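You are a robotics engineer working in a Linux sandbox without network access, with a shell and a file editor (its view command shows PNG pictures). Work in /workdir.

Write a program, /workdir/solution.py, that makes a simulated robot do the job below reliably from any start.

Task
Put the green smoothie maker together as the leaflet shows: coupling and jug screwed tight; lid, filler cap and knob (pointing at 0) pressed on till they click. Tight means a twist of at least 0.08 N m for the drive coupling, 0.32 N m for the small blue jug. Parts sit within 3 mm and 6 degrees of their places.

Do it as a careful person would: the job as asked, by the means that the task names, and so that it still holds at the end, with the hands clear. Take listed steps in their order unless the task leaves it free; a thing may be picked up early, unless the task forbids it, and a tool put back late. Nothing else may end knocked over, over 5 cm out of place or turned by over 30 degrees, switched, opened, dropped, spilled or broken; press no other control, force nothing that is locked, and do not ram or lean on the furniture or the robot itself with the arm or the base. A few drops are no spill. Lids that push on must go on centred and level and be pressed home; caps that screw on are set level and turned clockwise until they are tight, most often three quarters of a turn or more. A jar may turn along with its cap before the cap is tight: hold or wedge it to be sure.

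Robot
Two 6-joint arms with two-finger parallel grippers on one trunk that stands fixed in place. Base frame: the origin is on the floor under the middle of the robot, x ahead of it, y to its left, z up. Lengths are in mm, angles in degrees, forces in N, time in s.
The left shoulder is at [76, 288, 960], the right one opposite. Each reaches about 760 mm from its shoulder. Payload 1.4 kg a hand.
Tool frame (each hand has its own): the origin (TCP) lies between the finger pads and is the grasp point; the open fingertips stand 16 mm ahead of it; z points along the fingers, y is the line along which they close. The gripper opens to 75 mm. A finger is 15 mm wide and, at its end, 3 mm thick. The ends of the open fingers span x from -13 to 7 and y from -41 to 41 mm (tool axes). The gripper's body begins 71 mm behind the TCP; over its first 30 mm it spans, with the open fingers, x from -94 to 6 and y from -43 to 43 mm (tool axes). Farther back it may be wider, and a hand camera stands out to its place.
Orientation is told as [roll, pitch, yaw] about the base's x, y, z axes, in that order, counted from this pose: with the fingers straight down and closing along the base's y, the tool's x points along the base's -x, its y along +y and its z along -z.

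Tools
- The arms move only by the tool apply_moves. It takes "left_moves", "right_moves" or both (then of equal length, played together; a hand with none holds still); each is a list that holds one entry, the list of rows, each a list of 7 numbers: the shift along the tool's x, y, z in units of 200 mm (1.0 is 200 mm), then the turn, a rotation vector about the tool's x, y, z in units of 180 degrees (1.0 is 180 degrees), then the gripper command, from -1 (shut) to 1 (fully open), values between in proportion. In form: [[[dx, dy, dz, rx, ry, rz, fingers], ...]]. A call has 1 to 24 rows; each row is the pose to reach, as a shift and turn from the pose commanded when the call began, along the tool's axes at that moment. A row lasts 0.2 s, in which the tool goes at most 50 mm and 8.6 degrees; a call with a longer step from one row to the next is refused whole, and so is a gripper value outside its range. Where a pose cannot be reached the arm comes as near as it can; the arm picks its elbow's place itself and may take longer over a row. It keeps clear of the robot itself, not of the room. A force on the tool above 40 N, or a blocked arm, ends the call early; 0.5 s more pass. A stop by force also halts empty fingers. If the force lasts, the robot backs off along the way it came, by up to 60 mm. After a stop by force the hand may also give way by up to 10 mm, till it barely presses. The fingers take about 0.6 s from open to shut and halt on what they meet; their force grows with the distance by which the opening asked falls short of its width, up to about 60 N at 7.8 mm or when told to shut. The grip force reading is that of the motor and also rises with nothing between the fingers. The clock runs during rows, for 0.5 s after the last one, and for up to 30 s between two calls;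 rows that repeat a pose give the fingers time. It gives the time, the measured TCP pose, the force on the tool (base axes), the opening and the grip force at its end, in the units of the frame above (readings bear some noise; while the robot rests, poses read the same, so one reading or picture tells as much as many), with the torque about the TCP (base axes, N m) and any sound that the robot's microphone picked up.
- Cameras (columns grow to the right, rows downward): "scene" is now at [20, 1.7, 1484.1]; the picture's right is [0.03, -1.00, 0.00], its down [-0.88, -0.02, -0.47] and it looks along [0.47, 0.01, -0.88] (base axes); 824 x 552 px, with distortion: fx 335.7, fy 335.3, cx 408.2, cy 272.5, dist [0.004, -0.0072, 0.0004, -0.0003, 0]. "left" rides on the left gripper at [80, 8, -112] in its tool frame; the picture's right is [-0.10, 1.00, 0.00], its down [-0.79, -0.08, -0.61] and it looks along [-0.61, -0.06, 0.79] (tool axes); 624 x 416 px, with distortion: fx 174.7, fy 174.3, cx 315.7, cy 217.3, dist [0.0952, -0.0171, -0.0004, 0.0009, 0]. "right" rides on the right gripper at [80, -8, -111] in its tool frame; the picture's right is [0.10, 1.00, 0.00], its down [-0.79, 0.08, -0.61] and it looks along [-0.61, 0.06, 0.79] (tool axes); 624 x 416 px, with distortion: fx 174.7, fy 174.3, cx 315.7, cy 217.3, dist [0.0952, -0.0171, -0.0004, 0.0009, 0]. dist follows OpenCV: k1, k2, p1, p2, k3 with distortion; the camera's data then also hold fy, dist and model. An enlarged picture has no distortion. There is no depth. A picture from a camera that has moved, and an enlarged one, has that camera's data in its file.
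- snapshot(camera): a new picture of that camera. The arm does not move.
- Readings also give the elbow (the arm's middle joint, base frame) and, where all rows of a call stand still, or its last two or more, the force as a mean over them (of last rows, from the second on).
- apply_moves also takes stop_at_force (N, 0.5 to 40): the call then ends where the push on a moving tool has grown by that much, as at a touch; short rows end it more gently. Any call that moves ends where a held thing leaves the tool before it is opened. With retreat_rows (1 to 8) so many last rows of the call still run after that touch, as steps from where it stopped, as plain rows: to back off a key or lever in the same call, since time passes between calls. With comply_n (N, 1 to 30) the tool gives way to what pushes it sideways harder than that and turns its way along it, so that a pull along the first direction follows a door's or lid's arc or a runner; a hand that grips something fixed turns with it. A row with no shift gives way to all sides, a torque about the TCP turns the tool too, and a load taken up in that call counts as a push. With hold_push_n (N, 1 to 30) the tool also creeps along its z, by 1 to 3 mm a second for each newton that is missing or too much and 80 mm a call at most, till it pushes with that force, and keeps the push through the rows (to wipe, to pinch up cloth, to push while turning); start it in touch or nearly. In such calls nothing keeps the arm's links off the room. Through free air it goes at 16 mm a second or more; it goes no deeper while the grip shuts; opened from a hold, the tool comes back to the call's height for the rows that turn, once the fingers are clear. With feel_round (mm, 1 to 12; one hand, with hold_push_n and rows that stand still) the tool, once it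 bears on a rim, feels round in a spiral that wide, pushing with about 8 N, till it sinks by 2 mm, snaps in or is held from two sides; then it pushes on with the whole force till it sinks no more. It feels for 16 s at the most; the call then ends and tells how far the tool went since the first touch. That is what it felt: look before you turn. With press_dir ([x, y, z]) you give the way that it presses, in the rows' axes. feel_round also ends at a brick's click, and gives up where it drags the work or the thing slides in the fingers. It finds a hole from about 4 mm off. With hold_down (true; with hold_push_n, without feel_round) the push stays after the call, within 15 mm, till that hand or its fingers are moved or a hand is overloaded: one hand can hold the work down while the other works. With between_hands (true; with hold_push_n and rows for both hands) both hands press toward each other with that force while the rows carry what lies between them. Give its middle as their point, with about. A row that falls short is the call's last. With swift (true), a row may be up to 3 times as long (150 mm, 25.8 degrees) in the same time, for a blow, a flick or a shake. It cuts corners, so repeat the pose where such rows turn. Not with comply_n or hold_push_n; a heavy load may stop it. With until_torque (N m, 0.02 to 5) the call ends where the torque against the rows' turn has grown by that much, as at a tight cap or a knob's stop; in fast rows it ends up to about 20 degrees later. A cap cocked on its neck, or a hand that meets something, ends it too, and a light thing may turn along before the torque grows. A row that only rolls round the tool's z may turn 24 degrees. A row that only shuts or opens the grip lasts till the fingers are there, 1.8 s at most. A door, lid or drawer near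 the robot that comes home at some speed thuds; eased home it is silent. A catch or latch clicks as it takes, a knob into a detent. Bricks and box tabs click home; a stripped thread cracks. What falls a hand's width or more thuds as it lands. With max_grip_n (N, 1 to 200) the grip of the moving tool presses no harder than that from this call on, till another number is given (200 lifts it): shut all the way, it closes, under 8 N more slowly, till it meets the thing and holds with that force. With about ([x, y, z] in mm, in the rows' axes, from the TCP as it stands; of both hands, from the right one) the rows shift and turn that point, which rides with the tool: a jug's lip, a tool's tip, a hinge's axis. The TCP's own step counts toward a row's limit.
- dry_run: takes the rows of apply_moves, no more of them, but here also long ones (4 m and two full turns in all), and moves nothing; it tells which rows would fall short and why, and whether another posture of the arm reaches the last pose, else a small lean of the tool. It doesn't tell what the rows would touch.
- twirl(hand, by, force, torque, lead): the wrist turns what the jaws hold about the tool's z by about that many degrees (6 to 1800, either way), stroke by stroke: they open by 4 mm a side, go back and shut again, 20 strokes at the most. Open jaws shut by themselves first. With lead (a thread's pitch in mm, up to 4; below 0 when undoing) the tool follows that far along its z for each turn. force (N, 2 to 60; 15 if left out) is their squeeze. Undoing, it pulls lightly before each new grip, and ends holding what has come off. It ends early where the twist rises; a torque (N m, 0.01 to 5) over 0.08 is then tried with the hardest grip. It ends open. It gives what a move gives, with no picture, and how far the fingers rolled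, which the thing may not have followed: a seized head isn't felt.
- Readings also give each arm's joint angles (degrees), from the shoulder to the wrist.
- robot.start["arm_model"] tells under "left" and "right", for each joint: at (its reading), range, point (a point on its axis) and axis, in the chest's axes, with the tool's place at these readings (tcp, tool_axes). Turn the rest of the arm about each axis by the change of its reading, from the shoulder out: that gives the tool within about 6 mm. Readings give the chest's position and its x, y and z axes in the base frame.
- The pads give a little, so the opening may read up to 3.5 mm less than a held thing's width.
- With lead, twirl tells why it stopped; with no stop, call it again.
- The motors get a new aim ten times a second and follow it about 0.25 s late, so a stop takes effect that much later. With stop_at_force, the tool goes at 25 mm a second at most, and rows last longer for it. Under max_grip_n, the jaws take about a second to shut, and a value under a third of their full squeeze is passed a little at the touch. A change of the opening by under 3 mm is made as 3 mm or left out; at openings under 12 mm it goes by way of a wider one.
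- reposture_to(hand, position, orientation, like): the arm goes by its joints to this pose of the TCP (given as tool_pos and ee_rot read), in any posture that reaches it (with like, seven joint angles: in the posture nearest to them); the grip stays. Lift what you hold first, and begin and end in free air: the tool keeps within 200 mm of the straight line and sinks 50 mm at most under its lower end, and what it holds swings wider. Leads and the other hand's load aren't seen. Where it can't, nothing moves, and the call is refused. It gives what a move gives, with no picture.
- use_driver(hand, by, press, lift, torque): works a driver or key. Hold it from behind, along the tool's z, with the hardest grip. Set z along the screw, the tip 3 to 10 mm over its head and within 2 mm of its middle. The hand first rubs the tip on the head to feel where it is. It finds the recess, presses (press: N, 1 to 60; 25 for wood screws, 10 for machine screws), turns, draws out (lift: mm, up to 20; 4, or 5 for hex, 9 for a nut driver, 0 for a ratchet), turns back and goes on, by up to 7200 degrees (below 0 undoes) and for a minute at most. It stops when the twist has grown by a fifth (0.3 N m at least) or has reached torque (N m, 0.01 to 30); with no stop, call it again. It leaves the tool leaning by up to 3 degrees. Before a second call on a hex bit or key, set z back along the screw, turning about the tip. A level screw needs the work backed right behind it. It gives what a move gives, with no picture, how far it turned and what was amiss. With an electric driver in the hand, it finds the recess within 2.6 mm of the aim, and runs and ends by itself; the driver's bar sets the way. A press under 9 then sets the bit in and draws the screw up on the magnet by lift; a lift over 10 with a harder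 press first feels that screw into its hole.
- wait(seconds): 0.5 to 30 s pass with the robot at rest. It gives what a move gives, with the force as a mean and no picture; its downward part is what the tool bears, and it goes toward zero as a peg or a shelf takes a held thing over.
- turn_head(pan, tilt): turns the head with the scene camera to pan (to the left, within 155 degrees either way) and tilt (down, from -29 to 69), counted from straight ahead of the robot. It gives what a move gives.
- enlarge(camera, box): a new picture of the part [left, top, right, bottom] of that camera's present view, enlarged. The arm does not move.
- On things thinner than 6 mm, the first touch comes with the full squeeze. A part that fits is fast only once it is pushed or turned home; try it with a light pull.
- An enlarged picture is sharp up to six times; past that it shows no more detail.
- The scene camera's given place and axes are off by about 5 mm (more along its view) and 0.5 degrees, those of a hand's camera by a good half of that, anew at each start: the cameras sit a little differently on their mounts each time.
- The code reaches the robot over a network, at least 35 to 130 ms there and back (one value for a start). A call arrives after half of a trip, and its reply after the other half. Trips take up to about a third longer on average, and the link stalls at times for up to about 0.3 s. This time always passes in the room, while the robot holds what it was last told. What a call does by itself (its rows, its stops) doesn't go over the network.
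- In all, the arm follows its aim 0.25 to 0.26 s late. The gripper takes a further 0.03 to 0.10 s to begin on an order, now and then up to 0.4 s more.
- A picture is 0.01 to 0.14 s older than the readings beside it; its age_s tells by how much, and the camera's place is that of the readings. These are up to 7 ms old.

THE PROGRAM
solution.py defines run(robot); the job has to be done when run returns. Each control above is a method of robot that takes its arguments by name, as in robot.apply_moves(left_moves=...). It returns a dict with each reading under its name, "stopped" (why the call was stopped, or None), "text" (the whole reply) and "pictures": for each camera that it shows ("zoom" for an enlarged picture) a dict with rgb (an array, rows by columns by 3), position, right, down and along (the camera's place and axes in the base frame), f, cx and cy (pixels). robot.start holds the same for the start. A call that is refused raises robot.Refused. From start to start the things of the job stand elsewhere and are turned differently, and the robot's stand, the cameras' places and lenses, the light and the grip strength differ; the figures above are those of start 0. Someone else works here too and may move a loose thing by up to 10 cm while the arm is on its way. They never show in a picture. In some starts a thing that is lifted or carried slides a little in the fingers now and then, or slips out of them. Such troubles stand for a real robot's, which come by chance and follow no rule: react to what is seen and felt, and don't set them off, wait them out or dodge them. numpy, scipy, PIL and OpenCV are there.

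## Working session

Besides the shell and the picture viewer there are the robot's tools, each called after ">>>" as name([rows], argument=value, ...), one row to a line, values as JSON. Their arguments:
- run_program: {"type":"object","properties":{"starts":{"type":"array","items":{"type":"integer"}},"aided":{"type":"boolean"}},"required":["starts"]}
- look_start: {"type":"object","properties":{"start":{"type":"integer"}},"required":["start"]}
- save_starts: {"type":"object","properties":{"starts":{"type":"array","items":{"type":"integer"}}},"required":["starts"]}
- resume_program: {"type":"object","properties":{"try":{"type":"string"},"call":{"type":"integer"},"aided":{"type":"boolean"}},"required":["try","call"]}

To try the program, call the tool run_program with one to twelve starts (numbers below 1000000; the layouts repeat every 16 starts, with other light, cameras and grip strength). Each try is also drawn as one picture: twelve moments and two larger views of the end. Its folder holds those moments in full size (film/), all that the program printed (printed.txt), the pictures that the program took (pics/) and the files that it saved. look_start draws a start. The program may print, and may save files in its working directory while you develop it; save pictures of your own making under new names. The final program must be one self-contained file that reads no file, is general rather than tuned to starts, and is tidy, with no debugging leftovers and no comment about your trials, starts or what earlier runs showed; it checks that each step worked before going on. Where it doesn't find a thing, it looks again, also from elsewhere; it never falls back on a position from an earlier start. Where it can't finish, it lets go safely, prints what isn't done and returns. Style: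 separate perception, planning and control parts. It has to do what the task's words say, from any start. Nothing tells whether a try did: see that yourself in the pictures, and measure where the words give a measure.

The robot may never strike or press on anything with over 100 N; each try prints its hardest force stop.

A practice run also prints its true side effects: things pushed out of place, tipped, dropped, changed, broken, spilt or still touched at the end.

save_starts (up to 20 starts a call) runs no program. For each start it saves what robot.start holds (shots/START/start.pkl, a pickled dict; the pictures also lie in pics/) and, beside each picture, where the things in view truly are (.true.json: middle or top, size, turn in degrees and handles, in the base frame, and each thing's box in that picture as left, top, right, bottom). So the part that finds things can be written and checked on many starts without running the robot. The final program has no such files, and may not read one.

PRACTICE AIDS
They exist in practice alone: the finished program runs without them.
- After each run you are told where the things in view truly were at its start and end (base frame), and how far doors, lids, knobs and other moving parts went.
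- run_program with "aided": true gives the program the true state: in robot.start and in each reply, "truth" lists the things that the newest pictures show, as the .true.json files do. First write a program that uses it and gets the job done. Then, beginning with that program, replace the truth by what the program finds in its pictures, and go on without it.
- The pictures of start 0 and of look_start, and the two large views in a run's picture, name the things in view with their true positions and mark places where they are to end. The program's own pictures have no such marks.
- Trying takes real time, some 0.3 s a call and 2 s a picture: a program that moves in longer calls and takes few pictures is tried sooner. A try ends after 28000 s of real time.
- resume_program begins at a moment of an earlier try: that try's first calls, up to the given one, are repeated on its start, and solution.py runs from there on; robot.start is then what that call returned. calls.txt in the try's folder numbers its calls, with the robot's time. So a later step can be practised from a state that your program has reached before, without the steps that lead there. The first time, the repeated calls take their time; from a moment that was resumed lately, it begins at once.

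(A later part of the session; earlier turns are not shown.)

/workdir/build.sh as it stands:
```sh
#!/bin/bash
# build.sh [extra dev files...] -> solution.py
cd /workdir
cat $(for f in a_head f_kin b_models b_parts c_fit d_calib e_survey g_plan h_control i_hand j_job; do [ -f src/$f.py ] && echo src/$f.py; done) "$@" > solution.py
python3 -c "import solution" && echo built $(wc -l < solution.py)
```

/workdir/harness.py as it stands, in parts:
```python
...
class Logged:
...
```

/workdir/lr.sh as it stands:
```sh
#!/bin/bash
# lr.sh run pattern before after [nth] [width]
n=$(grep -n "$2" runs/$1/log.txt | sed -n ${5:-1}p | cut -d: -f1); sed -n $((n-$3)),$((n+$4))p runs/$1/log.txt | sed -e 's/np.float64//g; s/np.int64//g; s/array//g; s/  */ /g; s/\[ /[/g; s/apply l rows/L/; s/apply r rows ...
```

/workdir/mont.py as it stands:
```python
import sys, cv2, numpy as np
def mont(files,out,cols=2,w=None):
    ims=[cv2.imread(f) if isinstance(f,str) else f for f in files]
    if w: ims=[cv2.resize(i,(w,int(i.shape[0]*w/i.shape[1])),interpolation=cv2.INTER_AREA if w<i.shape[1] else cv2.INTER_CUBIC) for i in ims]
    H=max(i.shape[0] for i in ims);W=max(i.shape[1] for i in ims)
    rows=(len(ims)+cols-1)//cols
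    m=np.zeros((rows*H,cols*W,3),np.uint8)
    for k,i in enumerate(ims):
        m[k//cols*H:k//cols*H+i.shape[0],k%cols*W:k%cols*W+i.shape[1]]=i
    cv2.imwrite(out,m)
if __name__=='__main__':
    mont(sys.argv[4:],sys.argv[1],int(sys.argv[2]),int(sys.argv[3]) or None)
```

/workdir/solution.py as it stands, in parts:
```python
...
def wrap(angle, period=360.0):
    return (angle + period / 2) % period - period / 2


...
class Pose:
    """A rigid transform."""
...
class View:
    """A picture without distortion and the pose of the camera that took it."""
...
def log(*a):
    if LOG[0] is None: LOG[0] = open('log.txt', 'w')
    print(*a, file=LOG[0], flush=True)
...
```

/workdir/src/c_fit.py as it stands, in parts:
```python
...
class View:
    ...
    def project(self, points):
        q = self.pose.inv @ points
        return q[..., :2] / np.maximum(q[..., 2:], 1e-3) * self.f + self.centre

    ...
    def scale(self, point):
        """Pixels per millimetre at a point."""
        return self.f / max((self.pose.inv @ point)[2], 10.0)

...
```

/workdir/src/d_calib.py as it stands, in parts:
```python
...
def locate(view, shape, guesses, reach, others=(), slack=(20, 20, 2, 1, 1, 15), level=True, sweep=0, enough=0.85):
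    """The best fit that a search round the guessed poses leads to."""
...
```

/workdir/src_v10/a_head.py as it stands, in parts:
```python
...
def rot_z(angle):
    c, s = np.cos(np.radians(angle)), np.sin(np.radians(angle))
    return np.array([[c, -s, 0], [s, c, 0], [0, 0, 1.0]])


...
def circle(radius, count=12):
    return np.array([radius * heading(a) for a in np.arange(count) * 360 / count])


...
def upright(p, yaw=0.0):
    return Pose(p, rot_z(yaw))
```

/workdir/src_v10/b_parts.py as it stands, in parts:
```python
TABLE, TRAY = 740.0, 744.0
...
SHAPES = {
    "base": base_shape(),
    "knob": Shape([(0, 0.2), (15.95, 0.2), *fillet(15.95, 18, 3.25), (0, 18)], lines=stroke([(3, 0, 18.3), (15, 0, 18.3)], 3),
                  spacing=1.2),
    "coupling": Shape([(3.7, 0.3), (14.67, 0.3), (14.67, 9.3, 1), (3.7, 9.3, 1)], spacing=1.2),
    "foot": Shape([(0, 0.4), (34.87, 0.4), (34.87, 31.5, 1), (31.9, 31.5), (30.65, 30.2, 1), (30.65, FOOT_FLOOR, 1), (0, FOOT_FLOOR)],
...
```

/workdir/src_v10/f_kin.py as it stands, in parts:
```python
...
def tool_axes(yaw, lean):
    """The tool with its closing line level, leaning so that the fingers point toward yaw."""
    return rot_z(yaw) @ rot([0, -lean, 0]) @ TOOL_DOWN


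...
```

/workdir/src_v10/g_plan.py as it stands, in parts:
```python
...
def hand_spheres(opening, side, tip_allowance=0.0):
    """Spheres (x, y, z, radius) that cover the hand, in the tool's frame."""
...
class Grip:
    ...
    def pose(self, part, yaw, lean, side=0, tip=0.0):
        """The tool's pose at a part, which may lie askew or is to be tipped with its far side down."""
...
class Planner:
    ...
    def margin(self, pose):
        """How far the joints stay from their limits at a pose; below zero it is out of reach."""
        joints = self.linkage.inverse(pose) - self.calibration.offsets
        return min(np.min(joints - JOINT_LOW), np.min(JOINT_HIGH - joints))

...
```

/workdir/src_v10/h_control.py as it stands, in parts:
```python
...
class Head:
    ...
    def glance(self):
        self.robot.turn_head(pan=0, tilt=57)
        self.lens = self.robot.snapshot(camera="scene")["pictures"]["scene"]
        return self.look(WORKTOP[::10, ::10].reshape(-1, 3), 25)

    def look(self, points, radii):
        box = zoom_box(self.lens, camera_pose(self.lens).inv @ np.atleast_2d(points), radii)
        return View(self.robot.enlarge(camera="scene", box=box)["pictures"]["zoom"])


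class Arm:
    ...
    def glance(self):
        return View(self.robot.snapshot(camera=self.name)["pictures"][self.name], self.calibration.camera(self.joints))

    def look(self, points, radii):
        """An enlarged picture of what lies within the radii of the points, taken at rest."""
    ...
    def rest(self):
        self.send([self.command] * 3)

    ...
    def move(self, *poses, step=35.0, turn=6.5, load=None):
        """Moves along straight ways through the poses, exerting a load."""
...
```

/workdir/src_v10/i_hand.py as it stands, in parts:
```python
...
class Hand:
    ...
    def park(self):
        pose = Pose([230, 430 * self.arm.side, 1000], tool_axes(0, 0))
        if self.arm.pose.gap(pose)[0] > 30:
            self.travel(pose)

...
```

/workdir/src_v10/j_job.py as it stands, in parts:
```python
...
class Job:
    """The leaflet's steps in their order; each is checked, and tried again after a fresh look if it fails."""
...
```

View /tmp/m.png

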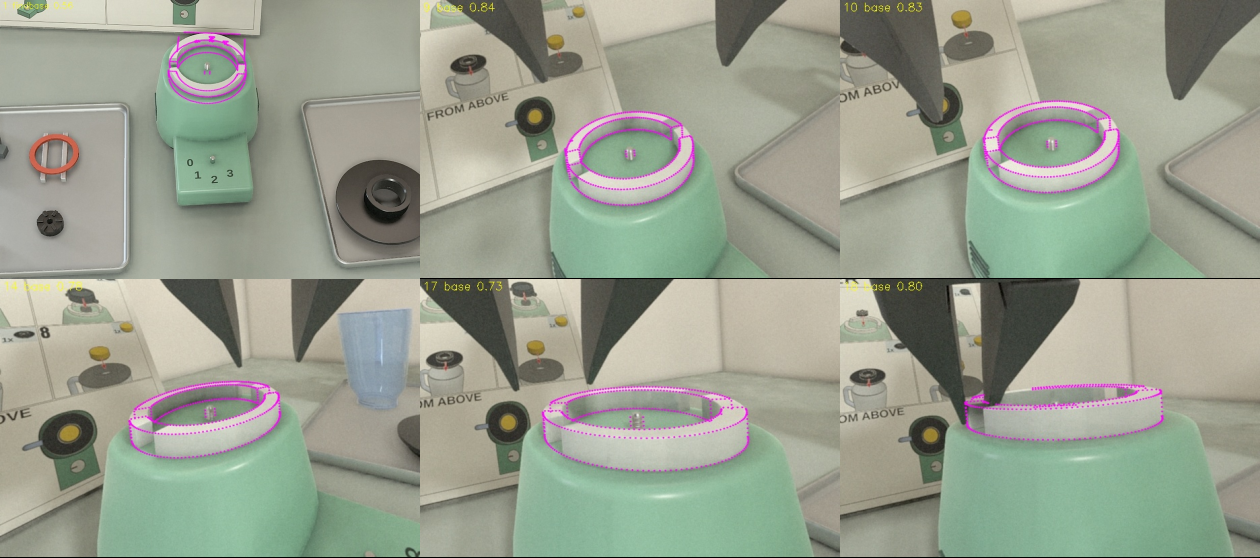

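```bash
cd /workdir && sed -n '95,230p' src/c_fit.py; cat t73.py | head -20; cat t59.py | head -40
```

```text
def double_angle(normals):
    return np.stack([normals[:, 0] ** 2 - normals[:, 1] ** 2, 2 * normals[:, 0] * normals[:, 1]], axis=1)


def best_yaw(view, shape, pose, turns, others, doubt=0.1):
    """The pose turned about its axis by that one of turns which fits the shape's marks best; wide turns meet doubt."""
    shrink = int(np.clip(round(0.5 * view.scale(pose.p)), 1, 4))
    scores = []
    for turn in turns:
        turned = pose @ upright((0, 0, 0), turn)
        pixels, normals = edge_pixels(view, turned, *visible_edges(view, shape, turned, others, marks=True))
        agreement = np.sum(sample(view.grain(shrink), pixels / shrink) * double_angle(normals), axis=1) if len(pixels) else []
        scores.append(np.sum(agreement * view.shows(pixels)) / (len(pixels) + 10) - doubt * (abs(turn) > 15))
    return pose @ upright((0, 0, 0), turns[np.argmax(scores)])


def pointer_yaw(view, pose):
    """The knob's pose, turned to where its top is reddest."""
    turns = np.arange(0, 360, 2)
    spokes = circle(1.0, len(turns))[:, None] * np.arange(5.0, 15)[:, None] + SHAPES["knob"].height * UP
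    redness = gaussian_filter1d(sample(view.tone, view.project(pose @ spokes))[..., 1].mean(axis=1), 3, mode="wrap")
    return pose @ upright((0, 0, 0), turns[redness.argmax()] * (redness.max() > np.median(redness) + 0.08))


def match_template(view, pixels, normals, reach, shrink):
    """The best shift (pixels, within reach) of a set of edges over the picture, and its score."""
    field = view.grain(shrink)
    span = int(np.ceil(reach / shrink))
    cells = np.round(pixels / shrink).astype(int)
    low, high = cells.min(axis=0), cells.max(axis=0)
    template = np.zeros((high[1] - low[1] + 1, high[0] - low[0] + 1, 2), np.float32)
    np.add.at(template, (cells[:, 1] - low[1], cells[:, 0] - low[0]), double_angle(normals) / len(pixels))
    size = tuple(int(v) for v in high - low + 1 + 2 * span)
    move = np.float32([[1, 0, span - low[0]], [0, 1, span - low[1]]])
    scores = cv2.matchTemplate(cv2.warpAffine(field, move, size), template, cv2.TM_CCORR)
    _, best, _, where = cv2.minMaxLoc(scores)
    return (np.array(where) - span) * shrink, best


def search(view, shape, guesses, reach, others=(), level=False):
    """Slides each guessed pose over the picture by up to reach mm; gives (score, pose), best first.

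    With level, the pose keeps its height; otherwise it keeps its distance from the camera.
    """
    found = []
    for pose in guesses:
        points, tangents = visible_edges(view, shape, pose, others)
        if len(points) < 12:
            continue
        middle = pose @ points.mean(axis=0)
        scale = view.scale(middle)
        pixels, normals = edge_pixels(view, pose, points, tangents)
        shrink = int(np.clip(round(scale * max(0.7, shape.radius / 45)), 1, 6))
        shift, score = match_template(view, pixels, normals, min(reach * scale, 400), shrink)
        pixel = view.project(middle) + shift
        if level:
            moved = view.on_level(pixel, middle[2])
        else:
            ray = view.ray(pixel)
            moved = view.pose.p + ray * (view.f / scale) / (ray @ view.pose.R[:, 2])
        found.append((score, pose.shifted(moved - middle)))
    return sorted(found, key=lambda item: -item[0])


def nearest_edges(view, pixels, normals, spread):
    """For each model edge: the offset (pixels) to the likeliest picture edge, and its weight."""
    reach = int(np.ceil(2.5 * spread)) + 2
    offsets = np.arange(-reach, reach + 1.0)
    along = normals[:, ::-1] * [-1, 1]
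    grid = (pixels[:, None, None] + offsets[:, None, None] * normals[:, None, None]
            + np.array([-2.0, 0.0, 2.0])[:, None] * along[:, None, None])
    profile = sample(view.tone, grid).mean(axis=2)
    slope = np.linalg.norm(profile[:, 2:] - profile[:, :-2], axis=2) / 2
    plain = slope * np.exp(profile[:, 1:-1, 0])
    left, middle, right = plain[:, :-2], plain[:, 1:-1], plain[:, 2:]
    position = offsets[2:-2] + np.clip(0.5 * (left - right) / np.minimum(left - 2 * middle + right, -1e-9), -0.5, 0.5)
    slope = slope[:, 1:-1]
    strength = np.where((middle >= left) & (middle > right), slope ** 2 / (slope ** 2 + 0.02 ** 2), 0)
    merit = strength * slope ** 0.3 * np.exp(-0.5 * (position / (1.5 * spread)) ** 2)
    rows, best = np.arange(len(pixels)), merit.argmax(axis=1)
    return position[rows, best], strength[rows, best] * view.shows(pixels, 3)


class Fit:
    """A fitted pose, the share of the model's edges that the picture bears out, and its information."""

    def __init__(self, pose, quality, information):
        self.pose, self.quality, self.information = pose, quality, information

    @property
    def sure(self):
        """Whether the fit can be trusted; less shows of a thing on its side."""
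        return self.quality >= (0.5 if self.pose.toppled else 0.62)


def refine(view, shape, pose, others=(), prior=None, slack=(20, 20, 20, 4, 4, 10), start=1.5):
    """Fits a pose to the picture's edges, starting within about `start` mm of them.

    The pose is drawn toward the prior with the given slack (mm and degrees, in the prior's axes).
    """
    prior = prior or pose
    axes = np.kron(np.eye(2), prior.R)
    stiffness = axes @ np.diag(1 / np.array(slack, float) ** 2) @ axes.T
    scale = view.scale(pose.p)
    floor = max(0.8, 0.2 * scale)
    information = np.zeros((6, 6))
    for turn, spread in enumerate(np.geomspace(max(start * scale, 1.5 * floor), floor, 9)):
        if turn % 3 == 0:
            points, tangents = visible_edges(view, shape, pose, others)
        if len(points) < 12:
            return Fit(pose, 0.0, information)
        pixels, normals = edge_pixels(view, pose, points, tangents)
        offset, strength = nearest_edges(view, pixels, normals, min(spread, 25))
        local = view.pose.inv @ (pose @ points)
        depth = np.maximum(local[:, 2:], 10)
        toward = np.hstack([normals, -np.sum(normals * local[:, :2] / depth, axis=1, keepdims=True)])
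        toward = (view.f / depth * toward) @ view.pose.R.T
        jacobian = np.hstack([toward, np.radians(np.cross(points @ pose.R.T, toward))])
        away = np.concatenate([pose.p - prior.p, rot_vector(pose.R @ prior.R.T)])
        step = np.zeros(6)
        for _ in range(3):
            weight = strength / (1 + ((offset - jacobian @ step) / spread) ** 2) ** 2 / (3 * spread) ** 2
            information = jacobian.T @ (weight[:, None] * jacobian)
            step = np.linalg.solve(information + stiffness, jacobian.T @ (weight * offset) - stiffness @ away)
        pose = Pose(pose.p + step[:3], rot(step[3:]) @ pose.R)
    inside = view.shows(pixels, 3)
    close = np.abs(offset - jacobian @ step) < 1.6 * floor
    quality = np.sum(close * np.minimum(1, 2.5 * strength)) / max(inside.sum(), 0.6 * len(inside))
    return Fit(pose, quality, information)

import sys, glob, pickle, cv2, time, re, numpy as np
from solution import *
def load(f):
    d = pickle.load(open(f,'rb'))
    return View(dict(f=d['f'], cx=d['c'][0], cy=d['c'][1], rgb=cv2.imdecode(d['png'],1)), Pose(*d['cam']))
for run_ in sys.argv[1:]:
  for d in sorted(glob.glob('runs/'+run_)):
    fs=sorted(glob.glob(d+'/dbg/*findjug.pkl')); L=[l for l in open(d+'/log.txt') if l.startswith('find jug')]
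    out=[]
    for f,l in list(zip(fs,L))[:14]:
        q0=float(l.split(' q ')[1].split()[0])
        if q0>0.6 or (q0>0.45 and out): continue
        place=np.array([*map(float,re.findall(r'\[(.*?)\]',l)[0].split()),TRAY]); v=load(f); t=time.time(); r=[]
        for side in (-1,1):
            g=[toppled_jug(place,a,side) for a in range(0,360,15)]
            r.append(locate(v,SHAPES['jug'],g,70,slack=(10,10,10,6,6,20),sweep=30,enough=.75))
        b=max(r,key=lambda x:x.quality)
        out.append('%s %.2f>%.2f/%.2f %s ax%.0f l%.1f %.0fs'%(f.split('/')[-1][:3],q0,r[0].quality,r[1].quality,np.round(b.pose.p),bearing(b.pose.R[:,2]),likeness(v,'jug',b.pose@[LOOKS['jug'][1]])[0],time.time()-t))
    if out: print(d[5:],*out,sep='\n   ',flush=True)
from solution import *
import glob,json,re,sys
def load(f):
    j=json.load(open(f[:-3]+'json')); j['rgb']=cv2.imread(f)[...,::-1]; return j
def scene_at(d,which):
    S=Scene(); L=open(d+'/log.txt').read().split('\n'); idx=[i for i,l in enumerate(L) if 'turn_' in l]
    for i in idx[:which+1]:
        for l in L[i+1:]:
            if l.startswith('lanes'): continue
            if not l.startswith('find'): break
            nm=l.split()[1]; p=np.array([float(x) for x in re.findall(r'\[(.*?)\]',l)[1].split()]); q=float(l.split(' q ')[1].split()[0]); yaw=float(l.split('yaw')[1].split()[0])
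            if q>0.7 or q>.45 and nm=='jug':
                S.discover(nm,upright(p,yaw),[])
                if nm=='base': pb=p
    num=lambda f:int(os.path.basename(f).split('_')[0])
    fs=sorted([f for f in glob.glob(d+'/pics/*_scene.png') if num(f)],key=num); k=num(fs[which])
    f=min([f for f in glob.glob(d+'/pics/*_zoom.png') if num(f)>k],key=num); v=View(load(f))
    v.pose=v.pose.shifted(S.things['base'].p-pb)
    S.worktop=Worktop(v,S.things['base']); return S,v
if __name__=='__main__':
    ims=[]
    for w in (2,4):
        S,v=scene_at('runs/031_start147',w)
        for n in ('knob','coupling','foot','ring'): S.mount(n)
        sp=free_spots('jug',S); print(SHAPES['jug'].radius,sp[:,:2].tolist())
        im=v.rgb[...,::-1].copy(); im[S.worktop.cluttered>0]=(im[S.worktop.cluttered>0]*.5+[120,0,120]).astype(np.uint8)
        for u in v.project(np.array(S.places)).astype(int): cv2.circle(im,tuple(u),2,(0,255,255),-1)
        if len(sp):
            for u in v.project(sp).astype(int): cv2.circle(im,tuple(u),1,(0,255,0),-1)
        ims.append(cv2.resize(im[150:520,150:700],None,fx=1.4,fy=1.4))
    cv2.imwrite('/tmp/m.png',np.hstack(ims))
```

```bash
cd /workdir && cat > t80.py <<'E'
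import sys, glob, pickle, cv2, time, re, numpy as np
from solution import *
np.set_printoptions(precision=1, suppress=True)
def load(f):
    d = pickle.load(open(f,'rb'))
    return View(dict(f=d['f'], cx=d['c'][0], cy=d['c'][1], rgb=cv2.imdecode(d['png'],1)), Pose(*d['cam']))
if __name__=='__main__':
  n=0
  for d in sorted(glob.glob('runs/0[345]*_start*')):
    try: L=[l for l in open(d+'/log.txt') if l.startswith('find base')]
    except OSError: continue
    bad=[]
    for i,l in enumerate(L):
        m=re.match(r'find base \[(.*?)\] \[(.*?)\] yaw (\S+) tilt \S+ q (\S+) true base \[(.*?)\] yaw (\S+)',l)
        if not m: continue
        n+=1
        q=float(m[4]); e=abs(wrap(float(m[3])-float(m[6]))); dist=np.linalg.norm(np.array(m[2].split(),float)[:2]-np.array(m[5].split(),float)[:2])
        if dist<30 and (e>8 or q<0.7): bad.append((i,q,round(e)))
    if bad: print(d,bad)
  print(n)
E
python3 t80.py
```

```text
runs/030_start128 [(3, 0.0, 1), (4, 0.0, 0)]
runs/030_start140 [(2, 0.44, 7), (3, 0.0, 173)]
runs/031_start144 [(0, 0.49, 2), (5, 0.0, 1), (7, 0.36, 158), (9, 0.41, 160), (11, 0.4, 160), (13, 0.36, 159), (15, 0.36, 159), (17, 0.39, 163), (19, 0.38, 159), (21, 0.0, 159), (23, 0.33, 157)]
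runs/031_start149 [(6, 0.67, 0), (7, 0.67, 0)]
runs/031_start151 [(7, 0.69, 1)]
runs/031_start154 [(1, 0.37, 170)]
runs/035_start160 [(4, 0.0, 1), (5, 0.0, 1)]
runs/035_start174 [(0, 0.64, 0)]
runs/044_start215 [(1, 0.36, 180)]
runs/044_start218 [(1, 0.32, 170)]
runs/050_start225 [(0, 0.56, 173)]
368
```

```bash
cd /workdir && cat > t81.py <<'E'
from t80 import *
cases=[('050_start225',0),('030_start140',2),('030_start140',3),('031_start144',0),('031_start144',7),('031_start154',1),('035_start174',0),('044_start215',1),('044_start218',1),('050_start223',0),('049_start226',0),('044_start210',0),('044_start211',0),('044_start217',0)]
ims=[]
for r,i in cases:
    d='runs/'+r
    fs=sorted(glob.glob(d+'/dbg/*findbase.pkl'), key=lambda f:int(f.split('/')[-1].split('_')[0]))
    if not fs: continue
    l=[l for l in open(d+'/log.txt') if l.startswith('find base')][i]
    place=np.array([*map(float,re.findall(r'\[(.*?)\]',l)[0].split()),TRAY]); v=load(fs[i]); sh=SHAPES['base']
    t=time.time(); guess=upright([*place[:2],TABLE]); sl=(20,20,4,1,1,15)
    f=locate(v,sh,[guess],20+1.2*sh.radius,slack=sl,sweep=180); t1=time.time()
    g=locate(v,sh,[upright([*f.pose.p[:2],TABLE],f.pose.yaw+180)],15,slack=sl,sweep=15); t2=time.time()
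    h=locate(v,sh,[upright(guess.p,a) for a in range(0,360,30)],20+1.2*sh.radius,slack=sl,sweep=18)
    print(r,i,place[:2],'now',f.pose.p,'%.0f q%.2f %.1fs'%(f.pose.yaw,f.quality,t1-t),'| flip',g.pose.p,'%.0f q%.2f'%(g.pose.yaw,g.quality),'| all',h.pose.p,'%.0f q%.2f %.1fs'%(h.pose.yaw,h.quality,time.time()-t2),l[l.index('true base')+9:-7])
E
python3 t81.py
```

```text
050_start225 0 [566.  -3.] now [636.6   0.9 737.7] -3 q0.56 0.7s | flip [645.8   1.4 740.5] -176 q0.98 | all [636.6   0.9 737.7] -3 q0.56 1.0s  [644.4  -4.5 740. ] yaw -176.0 
030_start140 2 [464.5 -14. ] now [464.8  -5.  743.2] 173 q0.78 0.7s | flip [465.8  -4.9 742.5] -7 q0.53 | all [465.9  -4.8 742.6] -7 q0.54 1.1s  [462.2  -6.3 740. ] yaw 173.0 
030_start140 3 [410.   0.] now [464.8  -4.9 743.4] 173 q0.79 0.7s | flip [466.4  -4.8 742.6] -7 q0.53 | all [466.7   1.4 739. ] 177 q0.53 1.0s  [462.2  -6.3 740. ] yaw 173.0 
031_start144 0 [410. -54.] now [460.5  -3.  737.9] -144 q0.49 0.7s | flip [464.3  -1.2 743.5] 35 q0.64 | all [462.4  -1.6 745.3] -145 q0.95 0.4s  [454.4  -1.1 740. ] yaw -146.0 
031_start144 7 [461.6  -1.5] now [461.7  -1.7 744.1] -148 q0.78 0.7s | flip [462.8  -1.6 743.2] 32 q0.48 | all [461.7  -1.7 744.1] -148 q0.78 1.0s  [453.1  -1.2 740. ] yaw -148.0 
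031_start154 1 [544.8  -3.4] now [481.8  18.5 739.4] 14 q0.37 0.7s | flip [494.8  17.4 735.2] -176 q0.98 | all [494.8  17.4 735.2] -176 q0.98 0.6s  [490.4  15.5 740. ] yaw -176.0 
035_start174 0 [533.  24.] now [540.   23.1 731.7] -176 q0.64 0.7s | flip [537.1  22.  736.5] 4 q0.55 | all [542.1  23.7 728.8] -176 q0.74 0.9s  [549.4  24.5 740. ] yaw -176.0 
044_start215 1 [567.9 -24.7] now [485.7 -14.8 735.8] -6 q0.36 0.7s | flip [493.9 -15.7 738.4] 174 q0.96 | all [493.8 -15.7 738.5] 174 q0.96 0.5s  [483.3 -18.7 740. ] yaw 174.0 
044_start218 1 [544.7  -2.4] now [457.5  12.5 737.4] 15 q0.32 0.7s | flip [467.3  13.6 736.6] -176 q0.98 | all [467.3  13.6 736.6] -176 q0.98 0.5s  [462.4   7.1 740. ] yaw -175.0 
050_start223 0 [380. -69.] now [458.1 -20.4 737.6] -149 q0.95 0.6s | flip [458.7 -20.2 737. ] 31 q0.65 | all [458.7 -20.2 737. ] 31 q0.65 0.9s  [448.4 -12.7 740. ] yaw -149.0 
044_start210 0 [434. -39.] now [436.2 -27.5 737.3] 49 q0.95 0.7s | flip [436.2 -27.9 737.1] -131 q0.64 | all [436.2 -27.5 737.3] 49 q0.95 0.6s  [434.7 -20.8 740. ] yaw 49.0 
044_start211 0 [380. -66.] now [380.8 -46.1 738.8] 42 q0.97 0.6s | flip [380.5 -46.5 738.9] -138 q0.65 | all [380.8 -46.1 738.8] 42 q0.97 0.3s  [384.6 -51.8 740. ] yaw 42.0 
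044_start217 0 [533. -63.] now [556.7 -67.9 735. ] 6 q0.99 0.6s | flip [555.5 -67.7 735.9] -174 q0.67 | all [556.7 -67.9 735. ] 6 q0.99 0.3s  [546.6 -72.1 740. ] yaw 5.0 
```

```bash
cd /workdir && grep -n -A22 -m1 "^plan jug" runs/050_start223/log.txt | grep -v "find" | cut -c1-170; grep -n "plan stop jug\|plan jug\|reach jug" runs/050_start223/log.txt | cut -c1-140; ./lr.sh 050_start223 "TROUBLE coupling" 14 0 1 170; grep -n "lanes coup\|plan coup" runs/050_start223/log.txt | cut -c1-170
```

```text
738:plan jug -inf (np.int64(-180), np.int64(-45), -1) -4.2249283358762
739-  #527 t571.6 turn_ {'pan': 0, 'tilt': 57} 
744-plan stop jug [ 767.6 -192.   744. ] -inf (np.int64(-180), np.int64(-45), -1) -180
745-plan stop jug [332. 102. 744.] -1.9119981996612974 (np.int64(-10), np.int64(65), -1) 65
746-plan stop jug [296. 126. 744.] -1.9119981195414972 (np.int64(-10), np.int64(65), -1) 70
747-plan stop jug [296. 186. 744.] -1.9123589037394266 (np.int64(-10), np.int64(65), -1) 70
748-  #534 t583.0 apply  r rows 19 p[ 737.7 -237.2  917.3] F[-0.1  0.1  0.9] T[-0.02, 0.02, 0.05] w40.0/0 
749-look jug [ 762.2 -187.5  745. ] yaw -63.6 tilt 1.1 q 0.86 moved [-5.5  4.5  1. ] true jug [ 755.6 -181.7  744. ] yaw -64.0 tilt 0
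750-  #536 t584.1 apply  r rows 1 p[ 749.9 -235.3  900.9] F[-5.1 -0.9 -0.9] T[0.02, -0.08, 0.04] w40.0/0 
751-  #538 t584.9 apply  r rows 1 p[ 752.4 -234.9  908.1] F[0.3 0.1 0.4] T[-0.05, 0.06, 0.03] w40.0/0 
752-look jug [ 762.3 -186.8  745.4] yaw -63.5 tilt 0.5 q 0.58 moved [0.2 0.7 0.4] true jug [ 755.6 -181.7  744. ] yaw -64.0 tilt 0
753-  #540 t586.9 apply  r rows 3 p[ 752.4 -234.8  907.9] F[-0.6 -0.6  0.3] T[-0.01, 0.0, 0.02] w40.0/0 
754-look jug [ 765.1 -184.9  744.3] yaw -64.2 tilt 1.1 q 0.78 moved [ 3.   2.6 -0.7] true jug [ 755.6 -181.7  744. ] yaw -64.0 tilt 0
755-  #542 t589.9 apply  r rows 5 p[ 751.6 -236.1  880.2] F[2.9 0.4 0.6] T[-0.01, 0.0, 0.0] w40.0/0 
756-  #543 t590.6 apply  r rows 1 p[ 751.9 -235.7  878.9] F[-2.7  0.1  0.1] T[0.0, -0.03, 0.0] w40.0/0 
757-  #544 t591.4 apply  r rows 1 p[ 752.  -236.2  875.5] F[-0.8  0.5  0.3] T[0.03, 0.01, 0.02] w40.0/0 
758-  #545 t592.1 apply  r rows 1 p[ 751.8 -235.8  875.5] F[-2.1 -0.4 -0.4] T[-0.02, -0.01, -0.01] w40.0/0 
759-reach jug [-0.2 -0.  -1.2]
760-  #546 t593.3 apply {'max_grip_n': 200} r rows 1 p[ 752.9 -235.9  879.4] F[ 0. -1.  0.] T[-0.06, 0.09, 0.0] w4.8/55 
738:plan jug -inf (np.int64(-180), np.int64(-45), -1) -4.2249283358762
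744:plan stop jug [ 767.6 -192.   744. ] -inf (np.int64(-180), np.int64(-45), -1) -180
745:plan stop jug [332. 102. 744.] -1.9119981996612974 (np.int64(-10), np.int64(65), -1) 65
746:plan stop jug [296. 126. 744.] -1.9119981195414972 (np.int64(-10), np.int64(65), -1) 70
747:plan stop jug [296. 186. 744.] -1.9123589037394266 (np.int64(-10), np.int64(65), -1) 70
759:reach jug [-0.2 -0.  -1.2]
774:plan jug 1.533348307134343 (np.int64(-35), np.int64(30), -1) -123.62218671589778
784:reach jug [-1.7  2.  -1.8]
831:stroke plan jug (np.float64(127.43545253167215), (np.int64(20), np.int64(35), 1))
838:reach jug [ 0.1 -0.  -0.2]
872:stroke plan jug (np.float64(132.50735568774238), (np.int64(20), np.int64(35), 1))
879:reach jug [-0.8  0.7  1. ]
911:stroke plan jug (np.float64(134.0256687853261), (np.int64(20), np.int64(35), 1))
918:reach jug [-0.8  0.7  1. ]
950:stroke plan jug (np.float64(133.41676591068958), (np.int64(20), np.int64(35), 1))
958:reach jug [0.1 0.3 0.6]
 #283 t290.0 L 1 p[443.1 -13.8 854.6] F[-1.2 1.1 0.3] w46.2/0 
 #284 t291.2 L 3 p[444.1 -14.3 879.4] F[2.4 -1.4 0.5] w46.2/0 
stroke plan coupling ((184.9993748092375), ((20), (15), 0))
 #285 t297.1 L 24 p[431. -12.2 878.9] F[0.6 -0.4 0.2] w46.2/0 
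 #286 t299.1 L 7 p[445. -17.9 879.3] F[3. -3.1 -0.2] w46.2/0 
look base [451. -17.2 740.7] yaw -148.7 tilt 0.1 q 0.95 moved [0.6 -0.4 0.7] true base [448.1 -12.2 740. ] yaw -148.0 tilt 0
 #288 t300.6 L 3 p[447.2 -19.1 862.3] F[-0.2 0.1 1.3] w46.2/0 
 #289 t301.3 L 1 p[448. -20.7 861.5] F[0.7 -0.7 1.1] w46.2/0 
 #290 t302.1 L 1 p[447.2 -19.1 859.1] F[-0.6 0.2 1.2] w46.2/0 
 #291 t302.8 L 1 p[446.8 -19.7 853.4] F[-2.8 2.4 -0.4] w46.2/0 
 #292 t303.6 L 1 p[446.6 -17.9 854.4] F[1. -1.8 0. ] w46.2/0 
 #293 t304.3 L 1 p[446.8 -18.2 854.7] F[-1.8 2.1 -0.8] w46.2/0 
 #294 t305.1 L 1 p[450.9 -21.9 863.4] F[-2.7 1.8 0.6] w46.2/0 
reach coupling [3.8 -3.2 6.3]
TROUBLE coupling the fingers do not get down to the coupling
257:plan coupling 1.5050654864832262 (np.int64(-40), np.int64(15), 0) 143.7104193476556
297:stroke plan coupling (np.float64(184.9991371727858), (np.int64(20), np.int64(15), 0))
347:stroke plan coupling (np.float64(184.999344608152), (np.int64(20), np.int64(15), 0))
395:stroke plan coupling (np.float64(184.9993748092375), (np.int64(20), np.int64(15), 0))
420:stroke plan coupling (np.float64(184.47866916326092), (np.int64(35), np.int64(25), 0))
467:stroke plan coupling (np.float64(184.92848803115885), (np.int64(35), np.int64(15), 0))
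513:stroke plan coupling (np.float64(184.92910477508406), (np.int64(35), np.int64(15), 0))
559:stroke plan coupling (np.float64(184.9285122306526), (np.int64(35), np.int64(15), 0))
609:stroke plan coupling (np.float64(184.92879211545937), (np.int64(35), np.int64(15), 0))
```

View /workdir/runs/049_start223/film.png

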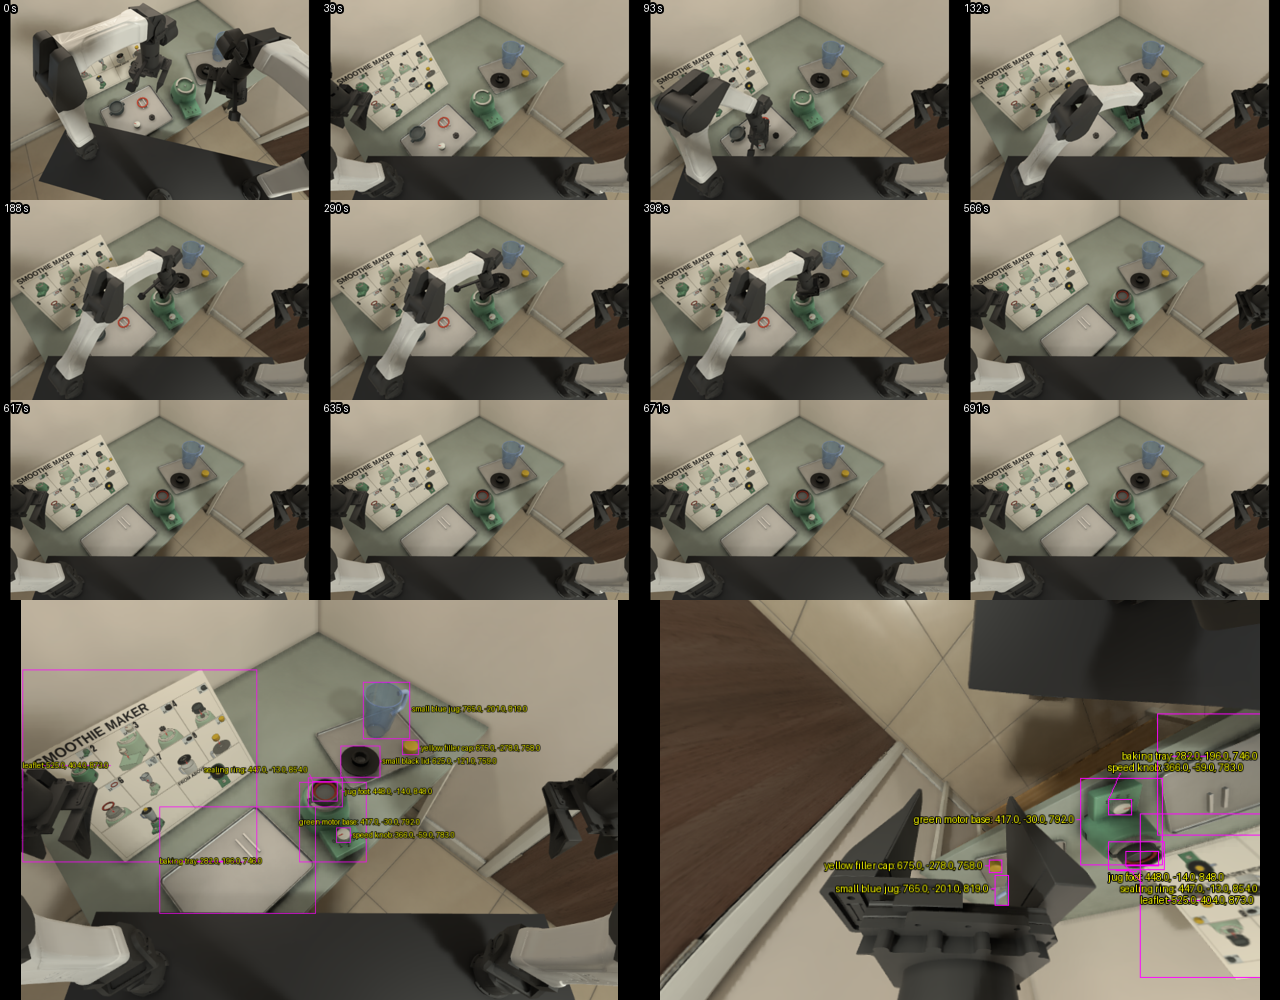

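```bash
cd /workdir && awk '$2>552 && $2<622' runs/049_start223/calls.txt | awk '{printf "%s:%s:%s ", $1,$2,substr($4,1,5)}'; echo; python3 - <<'E'
import glob,json
fs=sorted(glob.glob('runs/049_start223/pics/*_zoom.json'),key=lambda f:int(f.split('/')[-1].split('_')[0]))
o=[f[:-4]+'png' for f in fs if json.load(open(f))['position'][2]<1300][-6:]
print(o); open('/tmp/l','w').write(' '.join(o))
for f in o: print(json.load(open(f[:-3]+'json'))['position'])
E
python3 mont.py /tmp/m.png 3 420 $(cat /tmp/l)
```

```text
502:552.9:apply 503:553.6:apply 504:558.4:apply 505:559.2:repos 506:560.0:repos 507:561.0:turn_ 508:561.1:snaps 509:561.1:enlar 510:561.4:enlar 511:563.3:enlar 512:563.8:enlar 513:564.1:enlar 514:566.3:turn_ 515:566.3:snaps 516:566.4:enlar 517:566.6:enlar 518:568.5:enlar 519:569.0:enlar 520:569.3:enlar 521:578.3:apply 522:578.4:enlar 523:579.5:apply 524:579.6:enlar 525:580.4:apply 526:580.4:enlar 527:582.3:apply 528:582.3:enlar 529:588.8:apply 530:592.0:apply 531:592.7:repos 532:593.5:repos 533:594.5:turn_ 534:594.6:snaps 535:594.6:enlar 536:594.9:enlar 537:596.7:enlar 538:597.2:enlar 539:597.5:enlar 540:601.0:apply 541:601.2:snaps 542:603.6:apply 543:603.6:snaps 544:603.9:enlar 545:605.2:enlar 546:609.6:apply 547:610.6:turn_ 548:610.7:snaps 549:610.7:enlar 550:611.0:enlar 551:612.9:enlar 552:613.4:enlar 553:613.7:enlar 554:615.5:repos 555:616.3:repos 556:617.4:turn_ 557:617.4:snaps 558:617.5:enlar 559:617.8:enlar 560:619.7:enlar 561:620.1:enlar 562:620.5:enlar 
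['runs/049_start223/pics/569_zoom.png', 'runs/049_start223/pics/571_zoom.png', 'runs/049_start223/pics/587_zoom.png', 'runs/049_start223/pics/588_zoom.png', 'runs/049_start223/pics/642_zoom.png', 'runs/049_start223/pics/643_zoom.png']
[618.8, -209.2, 890.3]
[618.8, -209.1, 890.1]
[277.2, -354.3, 1070.4]
[277.3, -354.4, 1070.4]
[274.6, -352.4, 1072.0]
[274.6, -352.4, 1072.1]
```

View /tmp/m.png

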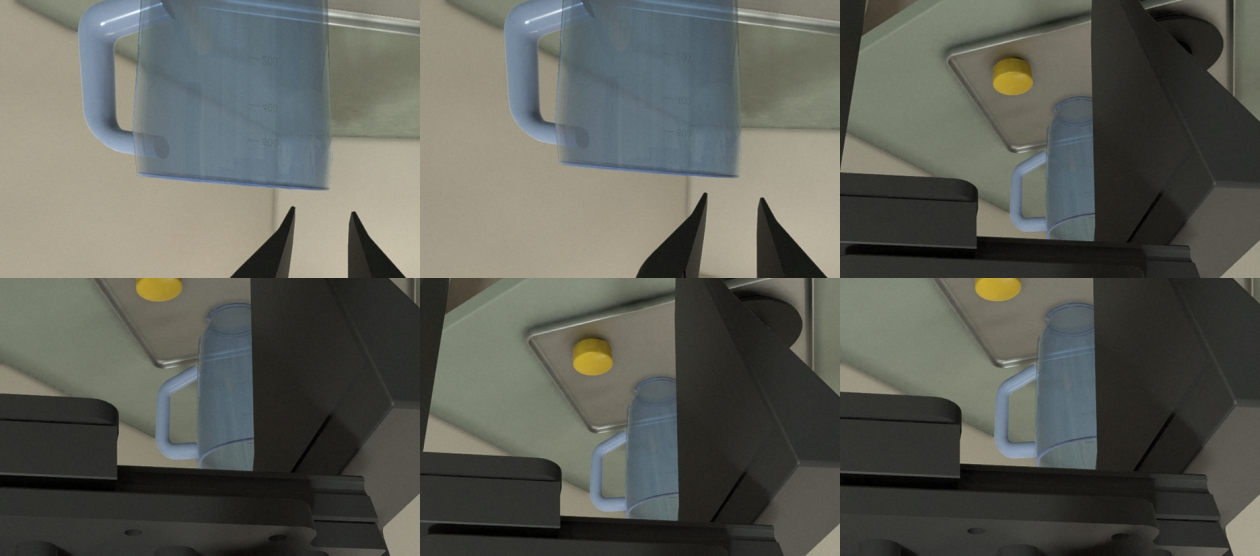

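```bash
cd /workdir && ./lr.sh 050_start220 "TROUBLE ring" 38 0 1 150 | grep -v "^find"; echo; grep -n "plan ring\|tuck\|examine ring\|TROUBLE\|DONE ring" runs/050_start220/log.txt | cut -c1-170; echo; grep -n "plan ring\|tuck\|examine ring\|TROUBLE\|DONE ring" runs/044_start208/log.txt | cut -c1-170
```

```text
 #481 t529.5 L 1 p[529.1 243.1 769.4] F[2.1 -0.3 -0.7] w16.0/0 
 #482 t530.2 L 1 p[528.3 243.6 767.9] F[-1.2 -0.3 0.6] w16.0/0 
 #483 t531.0 L 1 p[527.2 242.9 768.5] F[-2.1 0. 0.3] w16.0/0 
reach ring [-0.8 0.3 0. ]
 #484 t532.2 apply {'max_grip_n': 15} l rows 1 p[527.7 243.2 768.7] F[-0.2 0.2 -1.2] w6.9/11 
look ring [525.4 218.2 751.6] yaw -0.1 tilt 2.1 q 0.89 moved [0.8 4.9 1.3] true ring [526. 221. 751.] yaw -82.0 tilt 3
 #486 t533.5 L 3 p[527.3 243. 792.5] F[-0.4 -0.1 -0.6] w6.9/11 
held ring [525.4 218.3 775.5] yaw -0.0 tilt 2.2 q 0.87 moved [0.1 -0. -0.1] true ring [525. 221. 774.] yaw -82.0 tilt 3
 #488 t537.3 L 15 p[462. -3.2 917.2] F[-2.4 2. -1. ] w6.9/10 
look base [455.3 -9.3 740.5] yaw 173.0 tilt 0.4 q 0.93 moved [1.5 -0.4 0.1] true base [451.2 -5.3 740. ] yaw 173.0 tilt 0
held ring [454.3 -9.1 894.5] yaw -40.2 tilt 10.1 q 0.86 moved [-0.2 0.1 0.2] true ring [451. -6. 886.] yaw -122.0 tilt 10
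 #491 t538.9 L 3 p[465.2 1. 896.7] F[2.4 -2.5 -0.2] w6.9/11 
look base [454.8 -9.6 741.7] yaw 173.1 tilt 0.4 q 0.95 moved [-0.6 -0.4 1.2] true base [451.2 -5.3 740. ] yaw 173.0 tilt 0
gauge ring est [-0.1 1.7 15.4] yaw -0.1 tilt 0.8 | true [1. 2. 14.6] yaw -122.0 tilt 10
line [-1.7 -1.2 0. ] high 3.1 [0 0 1 1 0]
 #493 t540.0 L 1 p[465.2 -0.3 894.1] F[-1.9 1.6 -1. ] w6.9/11 
line [0.3 0.1 0. ] high 0.6 [0 0 0 0 0]
 #494 t541.1 L 2 p[464. -1.8 893.1] F[-2.6 1.8 -0.4] w6.9/11 
 #495 t542.0 L 1 p[462.7 1.4 889.8] F[-2.3 2.8 -0.7] w6.9/11 
held ring [453.1 -5.8 868. ] yaw -40.4 tilt 9.5 q 0.86 moved [0. -0. -0.1] true ring [451. -3. 861.] yaw -122.0 tilt 10
look base [454.2 -9.4 740.5] yaw 173.0 tilt 0.4 q 0.94 moved [-0.5 0.3 -1.2] true base [451.2 -5.3 740. ] yaw 173.0 tilt 0
gauge ring est [-1.6 2.1 10.2] yaw -0.1 tilt 1.5 | true [-1. 2. 9.6] yaw -122.0 tilt 10
 #498 t543.4 L 2 p[460.7 -0.1 891.8] F[1. -1. -0.9] w6.9/10 
look base [454.3 -9.7 741.5] yaw 173.1 tilt 0.4 q 0.94 moved [0.1 -0.3 1. ] true base [451.2 -5.3 740. ] yaw 173.0 tilt 0
gauge ring est [-4.5 1.1 11.4] yaw -0.5 tilt 2.1 | true [-4. 1. 11.6] yaw -123.0 tilt 9
 #500 t544.8 L 3 p[460.4 -1.5 885.3] F[1.8 -1.7 3.2] w6.9/11 
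 #501 t545.6 L 1 p[459.8 -0.4 886.7] F[-2.5 1.5 0. ] w6.9/11 
 #502 t546.6 L 1 p[460.6 -0.9 885.7] F[3. -1.2 1.8] w15.8/0 
 #503 t548.0 L 4 p[454.3 -8.6 887.2] F[0.3 0.3 0.4] w15.8/0 
 #504 t548.9 L 2 p[455.2 -8.6 911.8] F[-2.6 2.8 -1.3] w15.8/0 
 #505 t552.9 L 17 p[391.9 29.3 910.7] F[0.8 -1.8 -0.6] w75.0/0 
look base [453.1 -9.3 741.3] yaw 173.3 tilt 0.3 q 0.98 moved [-1.2 0.4 -0.2] true base [451.2 -5.3 740. ] yaw 173.0 tilt 0
look ring [447.2 -5.9 863.4] yaw -40.7 tilt 12.3 q 0.57 moved [-6. 2.9 9.8] true ring [449. -4. 851.] yaw -123.0 tilt 14
examine ring None ring [449. -4. 851.] yaw -123.0 tilt 14 base [451.2 -5.3 740. ] yaw 173.0 tilt 0
 #508 t556.8 L 12 p[371.4 -15.2 911.2] F[-1.2 0.7 0.1] w75.0/0 
look base [453. -8.7 741.1] yaw 173.3 tilt 0.1 q 0.98 moved [-0.2 0.7 -0.2] true base [451.2 -5.3 740. ] yaw 173.0 tilt 0
look ring [448.5 -8.6 863.7] yaw -40.3 tilt 1.1 q 0.55 moved [-4.5 0.2 10.4] true ring [449. -4. 851.] yaw -123.0 tilt 14
examine ring None ring [449. -4. 851.] yaw -123.0 tilt 14 base [451.2 -5.3 740. ] yaw 173.0 tilt 0
TROUBLE ring the ring does not sit right

671:plan ring 1.379580667050554 (np.int64(-5), np.int64(10), 1) 57.37052850907543
674:plan ring 1.379206275939525 (np.int64(-5), np.int64(10), 1) 57.35988008719451
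726:examine ring None ring [449.  -4. 851.] yaw -123.0 tilt 14 base [451.2  -5.3 740. ] yaw 173.0 tilt 0
730:examine ring None ring [449.  -4. 851.] yaw -123.0 tilt 14 base [451.2  -5.3 740. ] yaw 173.0 tilt 0
731:TROUBLE ring the ring does not sit right
765:examine ring [-0.8 -3.9  7.3] yaw -0.6 tilt 13.7 ring [449.  -4. 851.] yaw -123.0 tilt 14 base [451.2  -5.3 740. ] yaw 173.0 tilt 0
769:examine ring [-0.9 -3.8  7.1] yaw -0.6 tilt 13.5 ring [449.  -4. 851.] yaw -123.0 tilt 14 base [451.2  -5.3 740. ] yaw 173.0 tilt 0
770:TROUBLE ring the ring does not sit right
790:tuck (np.int64(65), np.int64(10), -1) [ 0.9 -0.4  0. ] [-3.6  1.4  0. ] [ 0.6 -2.3  0. ] ring [449.  -4. 851.] yaw -123.0 tilt 14
792:tuck end [ 19.3 -10.6   0.1] ring [454.  -5. 852.] yaw -123.0 tilt 0
797:examine ring [-0.4  2.2 -0. ] yaw 0.0 tilt 0.4 ring [453.  -5. 852.] yaw -123.0 tilt 0 base [451.2  -5.3 740. ] yaw 173.0 tilt 0
798:DONE ring

613:plan ring 1.3767858481462614 (np.int64(30), np.int64(10), 1) 162.2027871536942
669:examine ring [ 1.7 -0.3  5.7] yaw 161.8 tilt 9.4 ring [452.   1. 850.] yaw -121.0 tilt 10 base [453.8  -1.7 740. ] yaw -147.0 tilt 0
673:examine ring [ 1.8 -0.2  5.7] yaw 161.8 tilt 10.1 ring [452.   1. 850.] yaw -121.0 tilt 10 base [453.8  -1.7 740. ] yaw -147.0 tilt 0
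674:TROUBLE ring the ring does not sit right
695:tuck (np.int64(-5), np.int64(10), -1) [-0.1 -1.   0. ] [-0.8  1.6  0. ] [-1.5 -4.1  0.8] ring [452.   1. 850.] yaw -121.0 tilt 10
697:tuck end [ -0.8 -23.    1.4] ring [454.  -4. 852.] yaw -121.0 tilt 0
702:examine ring [-1.5  1.3  0.3] yaw 0.0 tilt 2.7 ring [454.  -3. 852.] yaw -121.0 tilt 0 base [453.8  -1.7 740. ] yaw -147.0 tilt 0
703:DONE ring
```

```bash
cd /workdir && cat > exp12.py <<'E'

def run(robot):
    job = Job(Logged(robot)); h = job.hands[0]
    for x in job.hands: x.park()
    view = job.head.glance(); cam = view.pose
    h.arm.opening = 44
    for k, (yaw, lean, roll) in enumerate([(-20, 60, 80), (-20, 60, -80)]):
        pose = Pose([420, 100, 1080], tool_axes(yaw, lean) @ rot_z(roll))
        print(h.planner.margin(pose))
        h.arm.move(pose); h.arm.rest()
        v = job.head.look(h.arm.pose @ np.array([[-20., 0, -70]]), 130)
        im = ((v.rgb[..., ::-1] / 255.) ** .55 * 255).astype(np.uint8).copy()
        T = h.arm.pose; y = 22 * np.sign((T.inv @ cam.p)[1])
        for x in range(-120, 121, 20):
            cv2.line(im, *[tuple(v.project(T @ np.array([x, y, z])).astype(int)) for z in (16, -184)], (0, 255, 255) if x == 0 else (255, 160, 0), 1)
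        for z in range(16, -185, -20):
            cv2.line(im, *[tuple(v.project(T @ np.array([x, y, z])).astype(int)) for x in (-120, 120)], (0, 255, 255) if z == 16 else (255, 160, 0), 1)
        for s in hand_spheres(44, 1):
            if s[3] == 0 and abs(s[1] - y) < 1 or s[3] > 0 and s[1] * y >= 0:
                p = T @ s[:3]; cv2.circle(im, tuple(v.project(p).astype(int)), max(2, int(s[3] * v.scale(p))), (255, 0, 255), 1)
        cv2.imwrite('hand%d.png' % k, im)
E
./build.sh harness.py exp12.py
```

```text
built 2435
```

>>> run_program(starts=[1], aided=true)

```text
start 1: the program ran to its end; ended at 17 s after 12 calls; force stops 0; side effects: none; picture: runs/052_start1/film.png
truly, at the start (base frame, mm): green motor base middle [609.0, -7.0, 792.0], turned -86.0 degrees; jug foot middle [592.0, 282.0, 760.0], turned 75.0 degrees; sealing ring middle [575.0, 179.0, 754.0], turned -87.0 degrees; speed knob middle [454.0, 260.0, 753.0], turned -32.0 degrees; drive coupling middle [480.0, 173.0, 750.0], turned -87.0 degrees; small blue jug middle [614.0, -336.0, 819.0], turned 96.0 degrees; small black lid middle [510.0, -213.0, 759.0], turned -84.0 degrees; yellow filler cap middle [503.0, -378.0, 758.0], turned -84.0 degrees; baking tray middle [563.0, -285.0, 746.0], turned -84.0 degrees; baking tray middle [531.0, 236.0, 746.0], turned -87.0 degrees
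truly, at the end (base frame, mm): green motor base middle [609.0, -7.0, 792.0], turned -86.0 degrees; jug foot middle [592.0, 282.0, 760.0], turned 75.0 degrees; sealing ring middle [575.0, 179.0, 754.0], turned -87.0 degrees; speed knob middle [454.0, 260.0, 753.0], turned -32.0 degrees; drive coupling middle [480.0, 173.0, 750.0], turned -87.0 degrees; small blue jug middle [614.0, -336.0, 819.0], turned 96.0 degrees; small black lid middle [510.0, -213.0, 759.0], turned -84.0 degrees; yellow filler cap middle [503.0, -378.0, 758.0], turned -84.0 degrees; baking tray middle [531.0, 236.0, 746.0], turned -87.0 degrees; baking tray middle [563.0, -285.0, 746.0], turned -84.0 degrees
49.46957991829079
35.692191681253874
```

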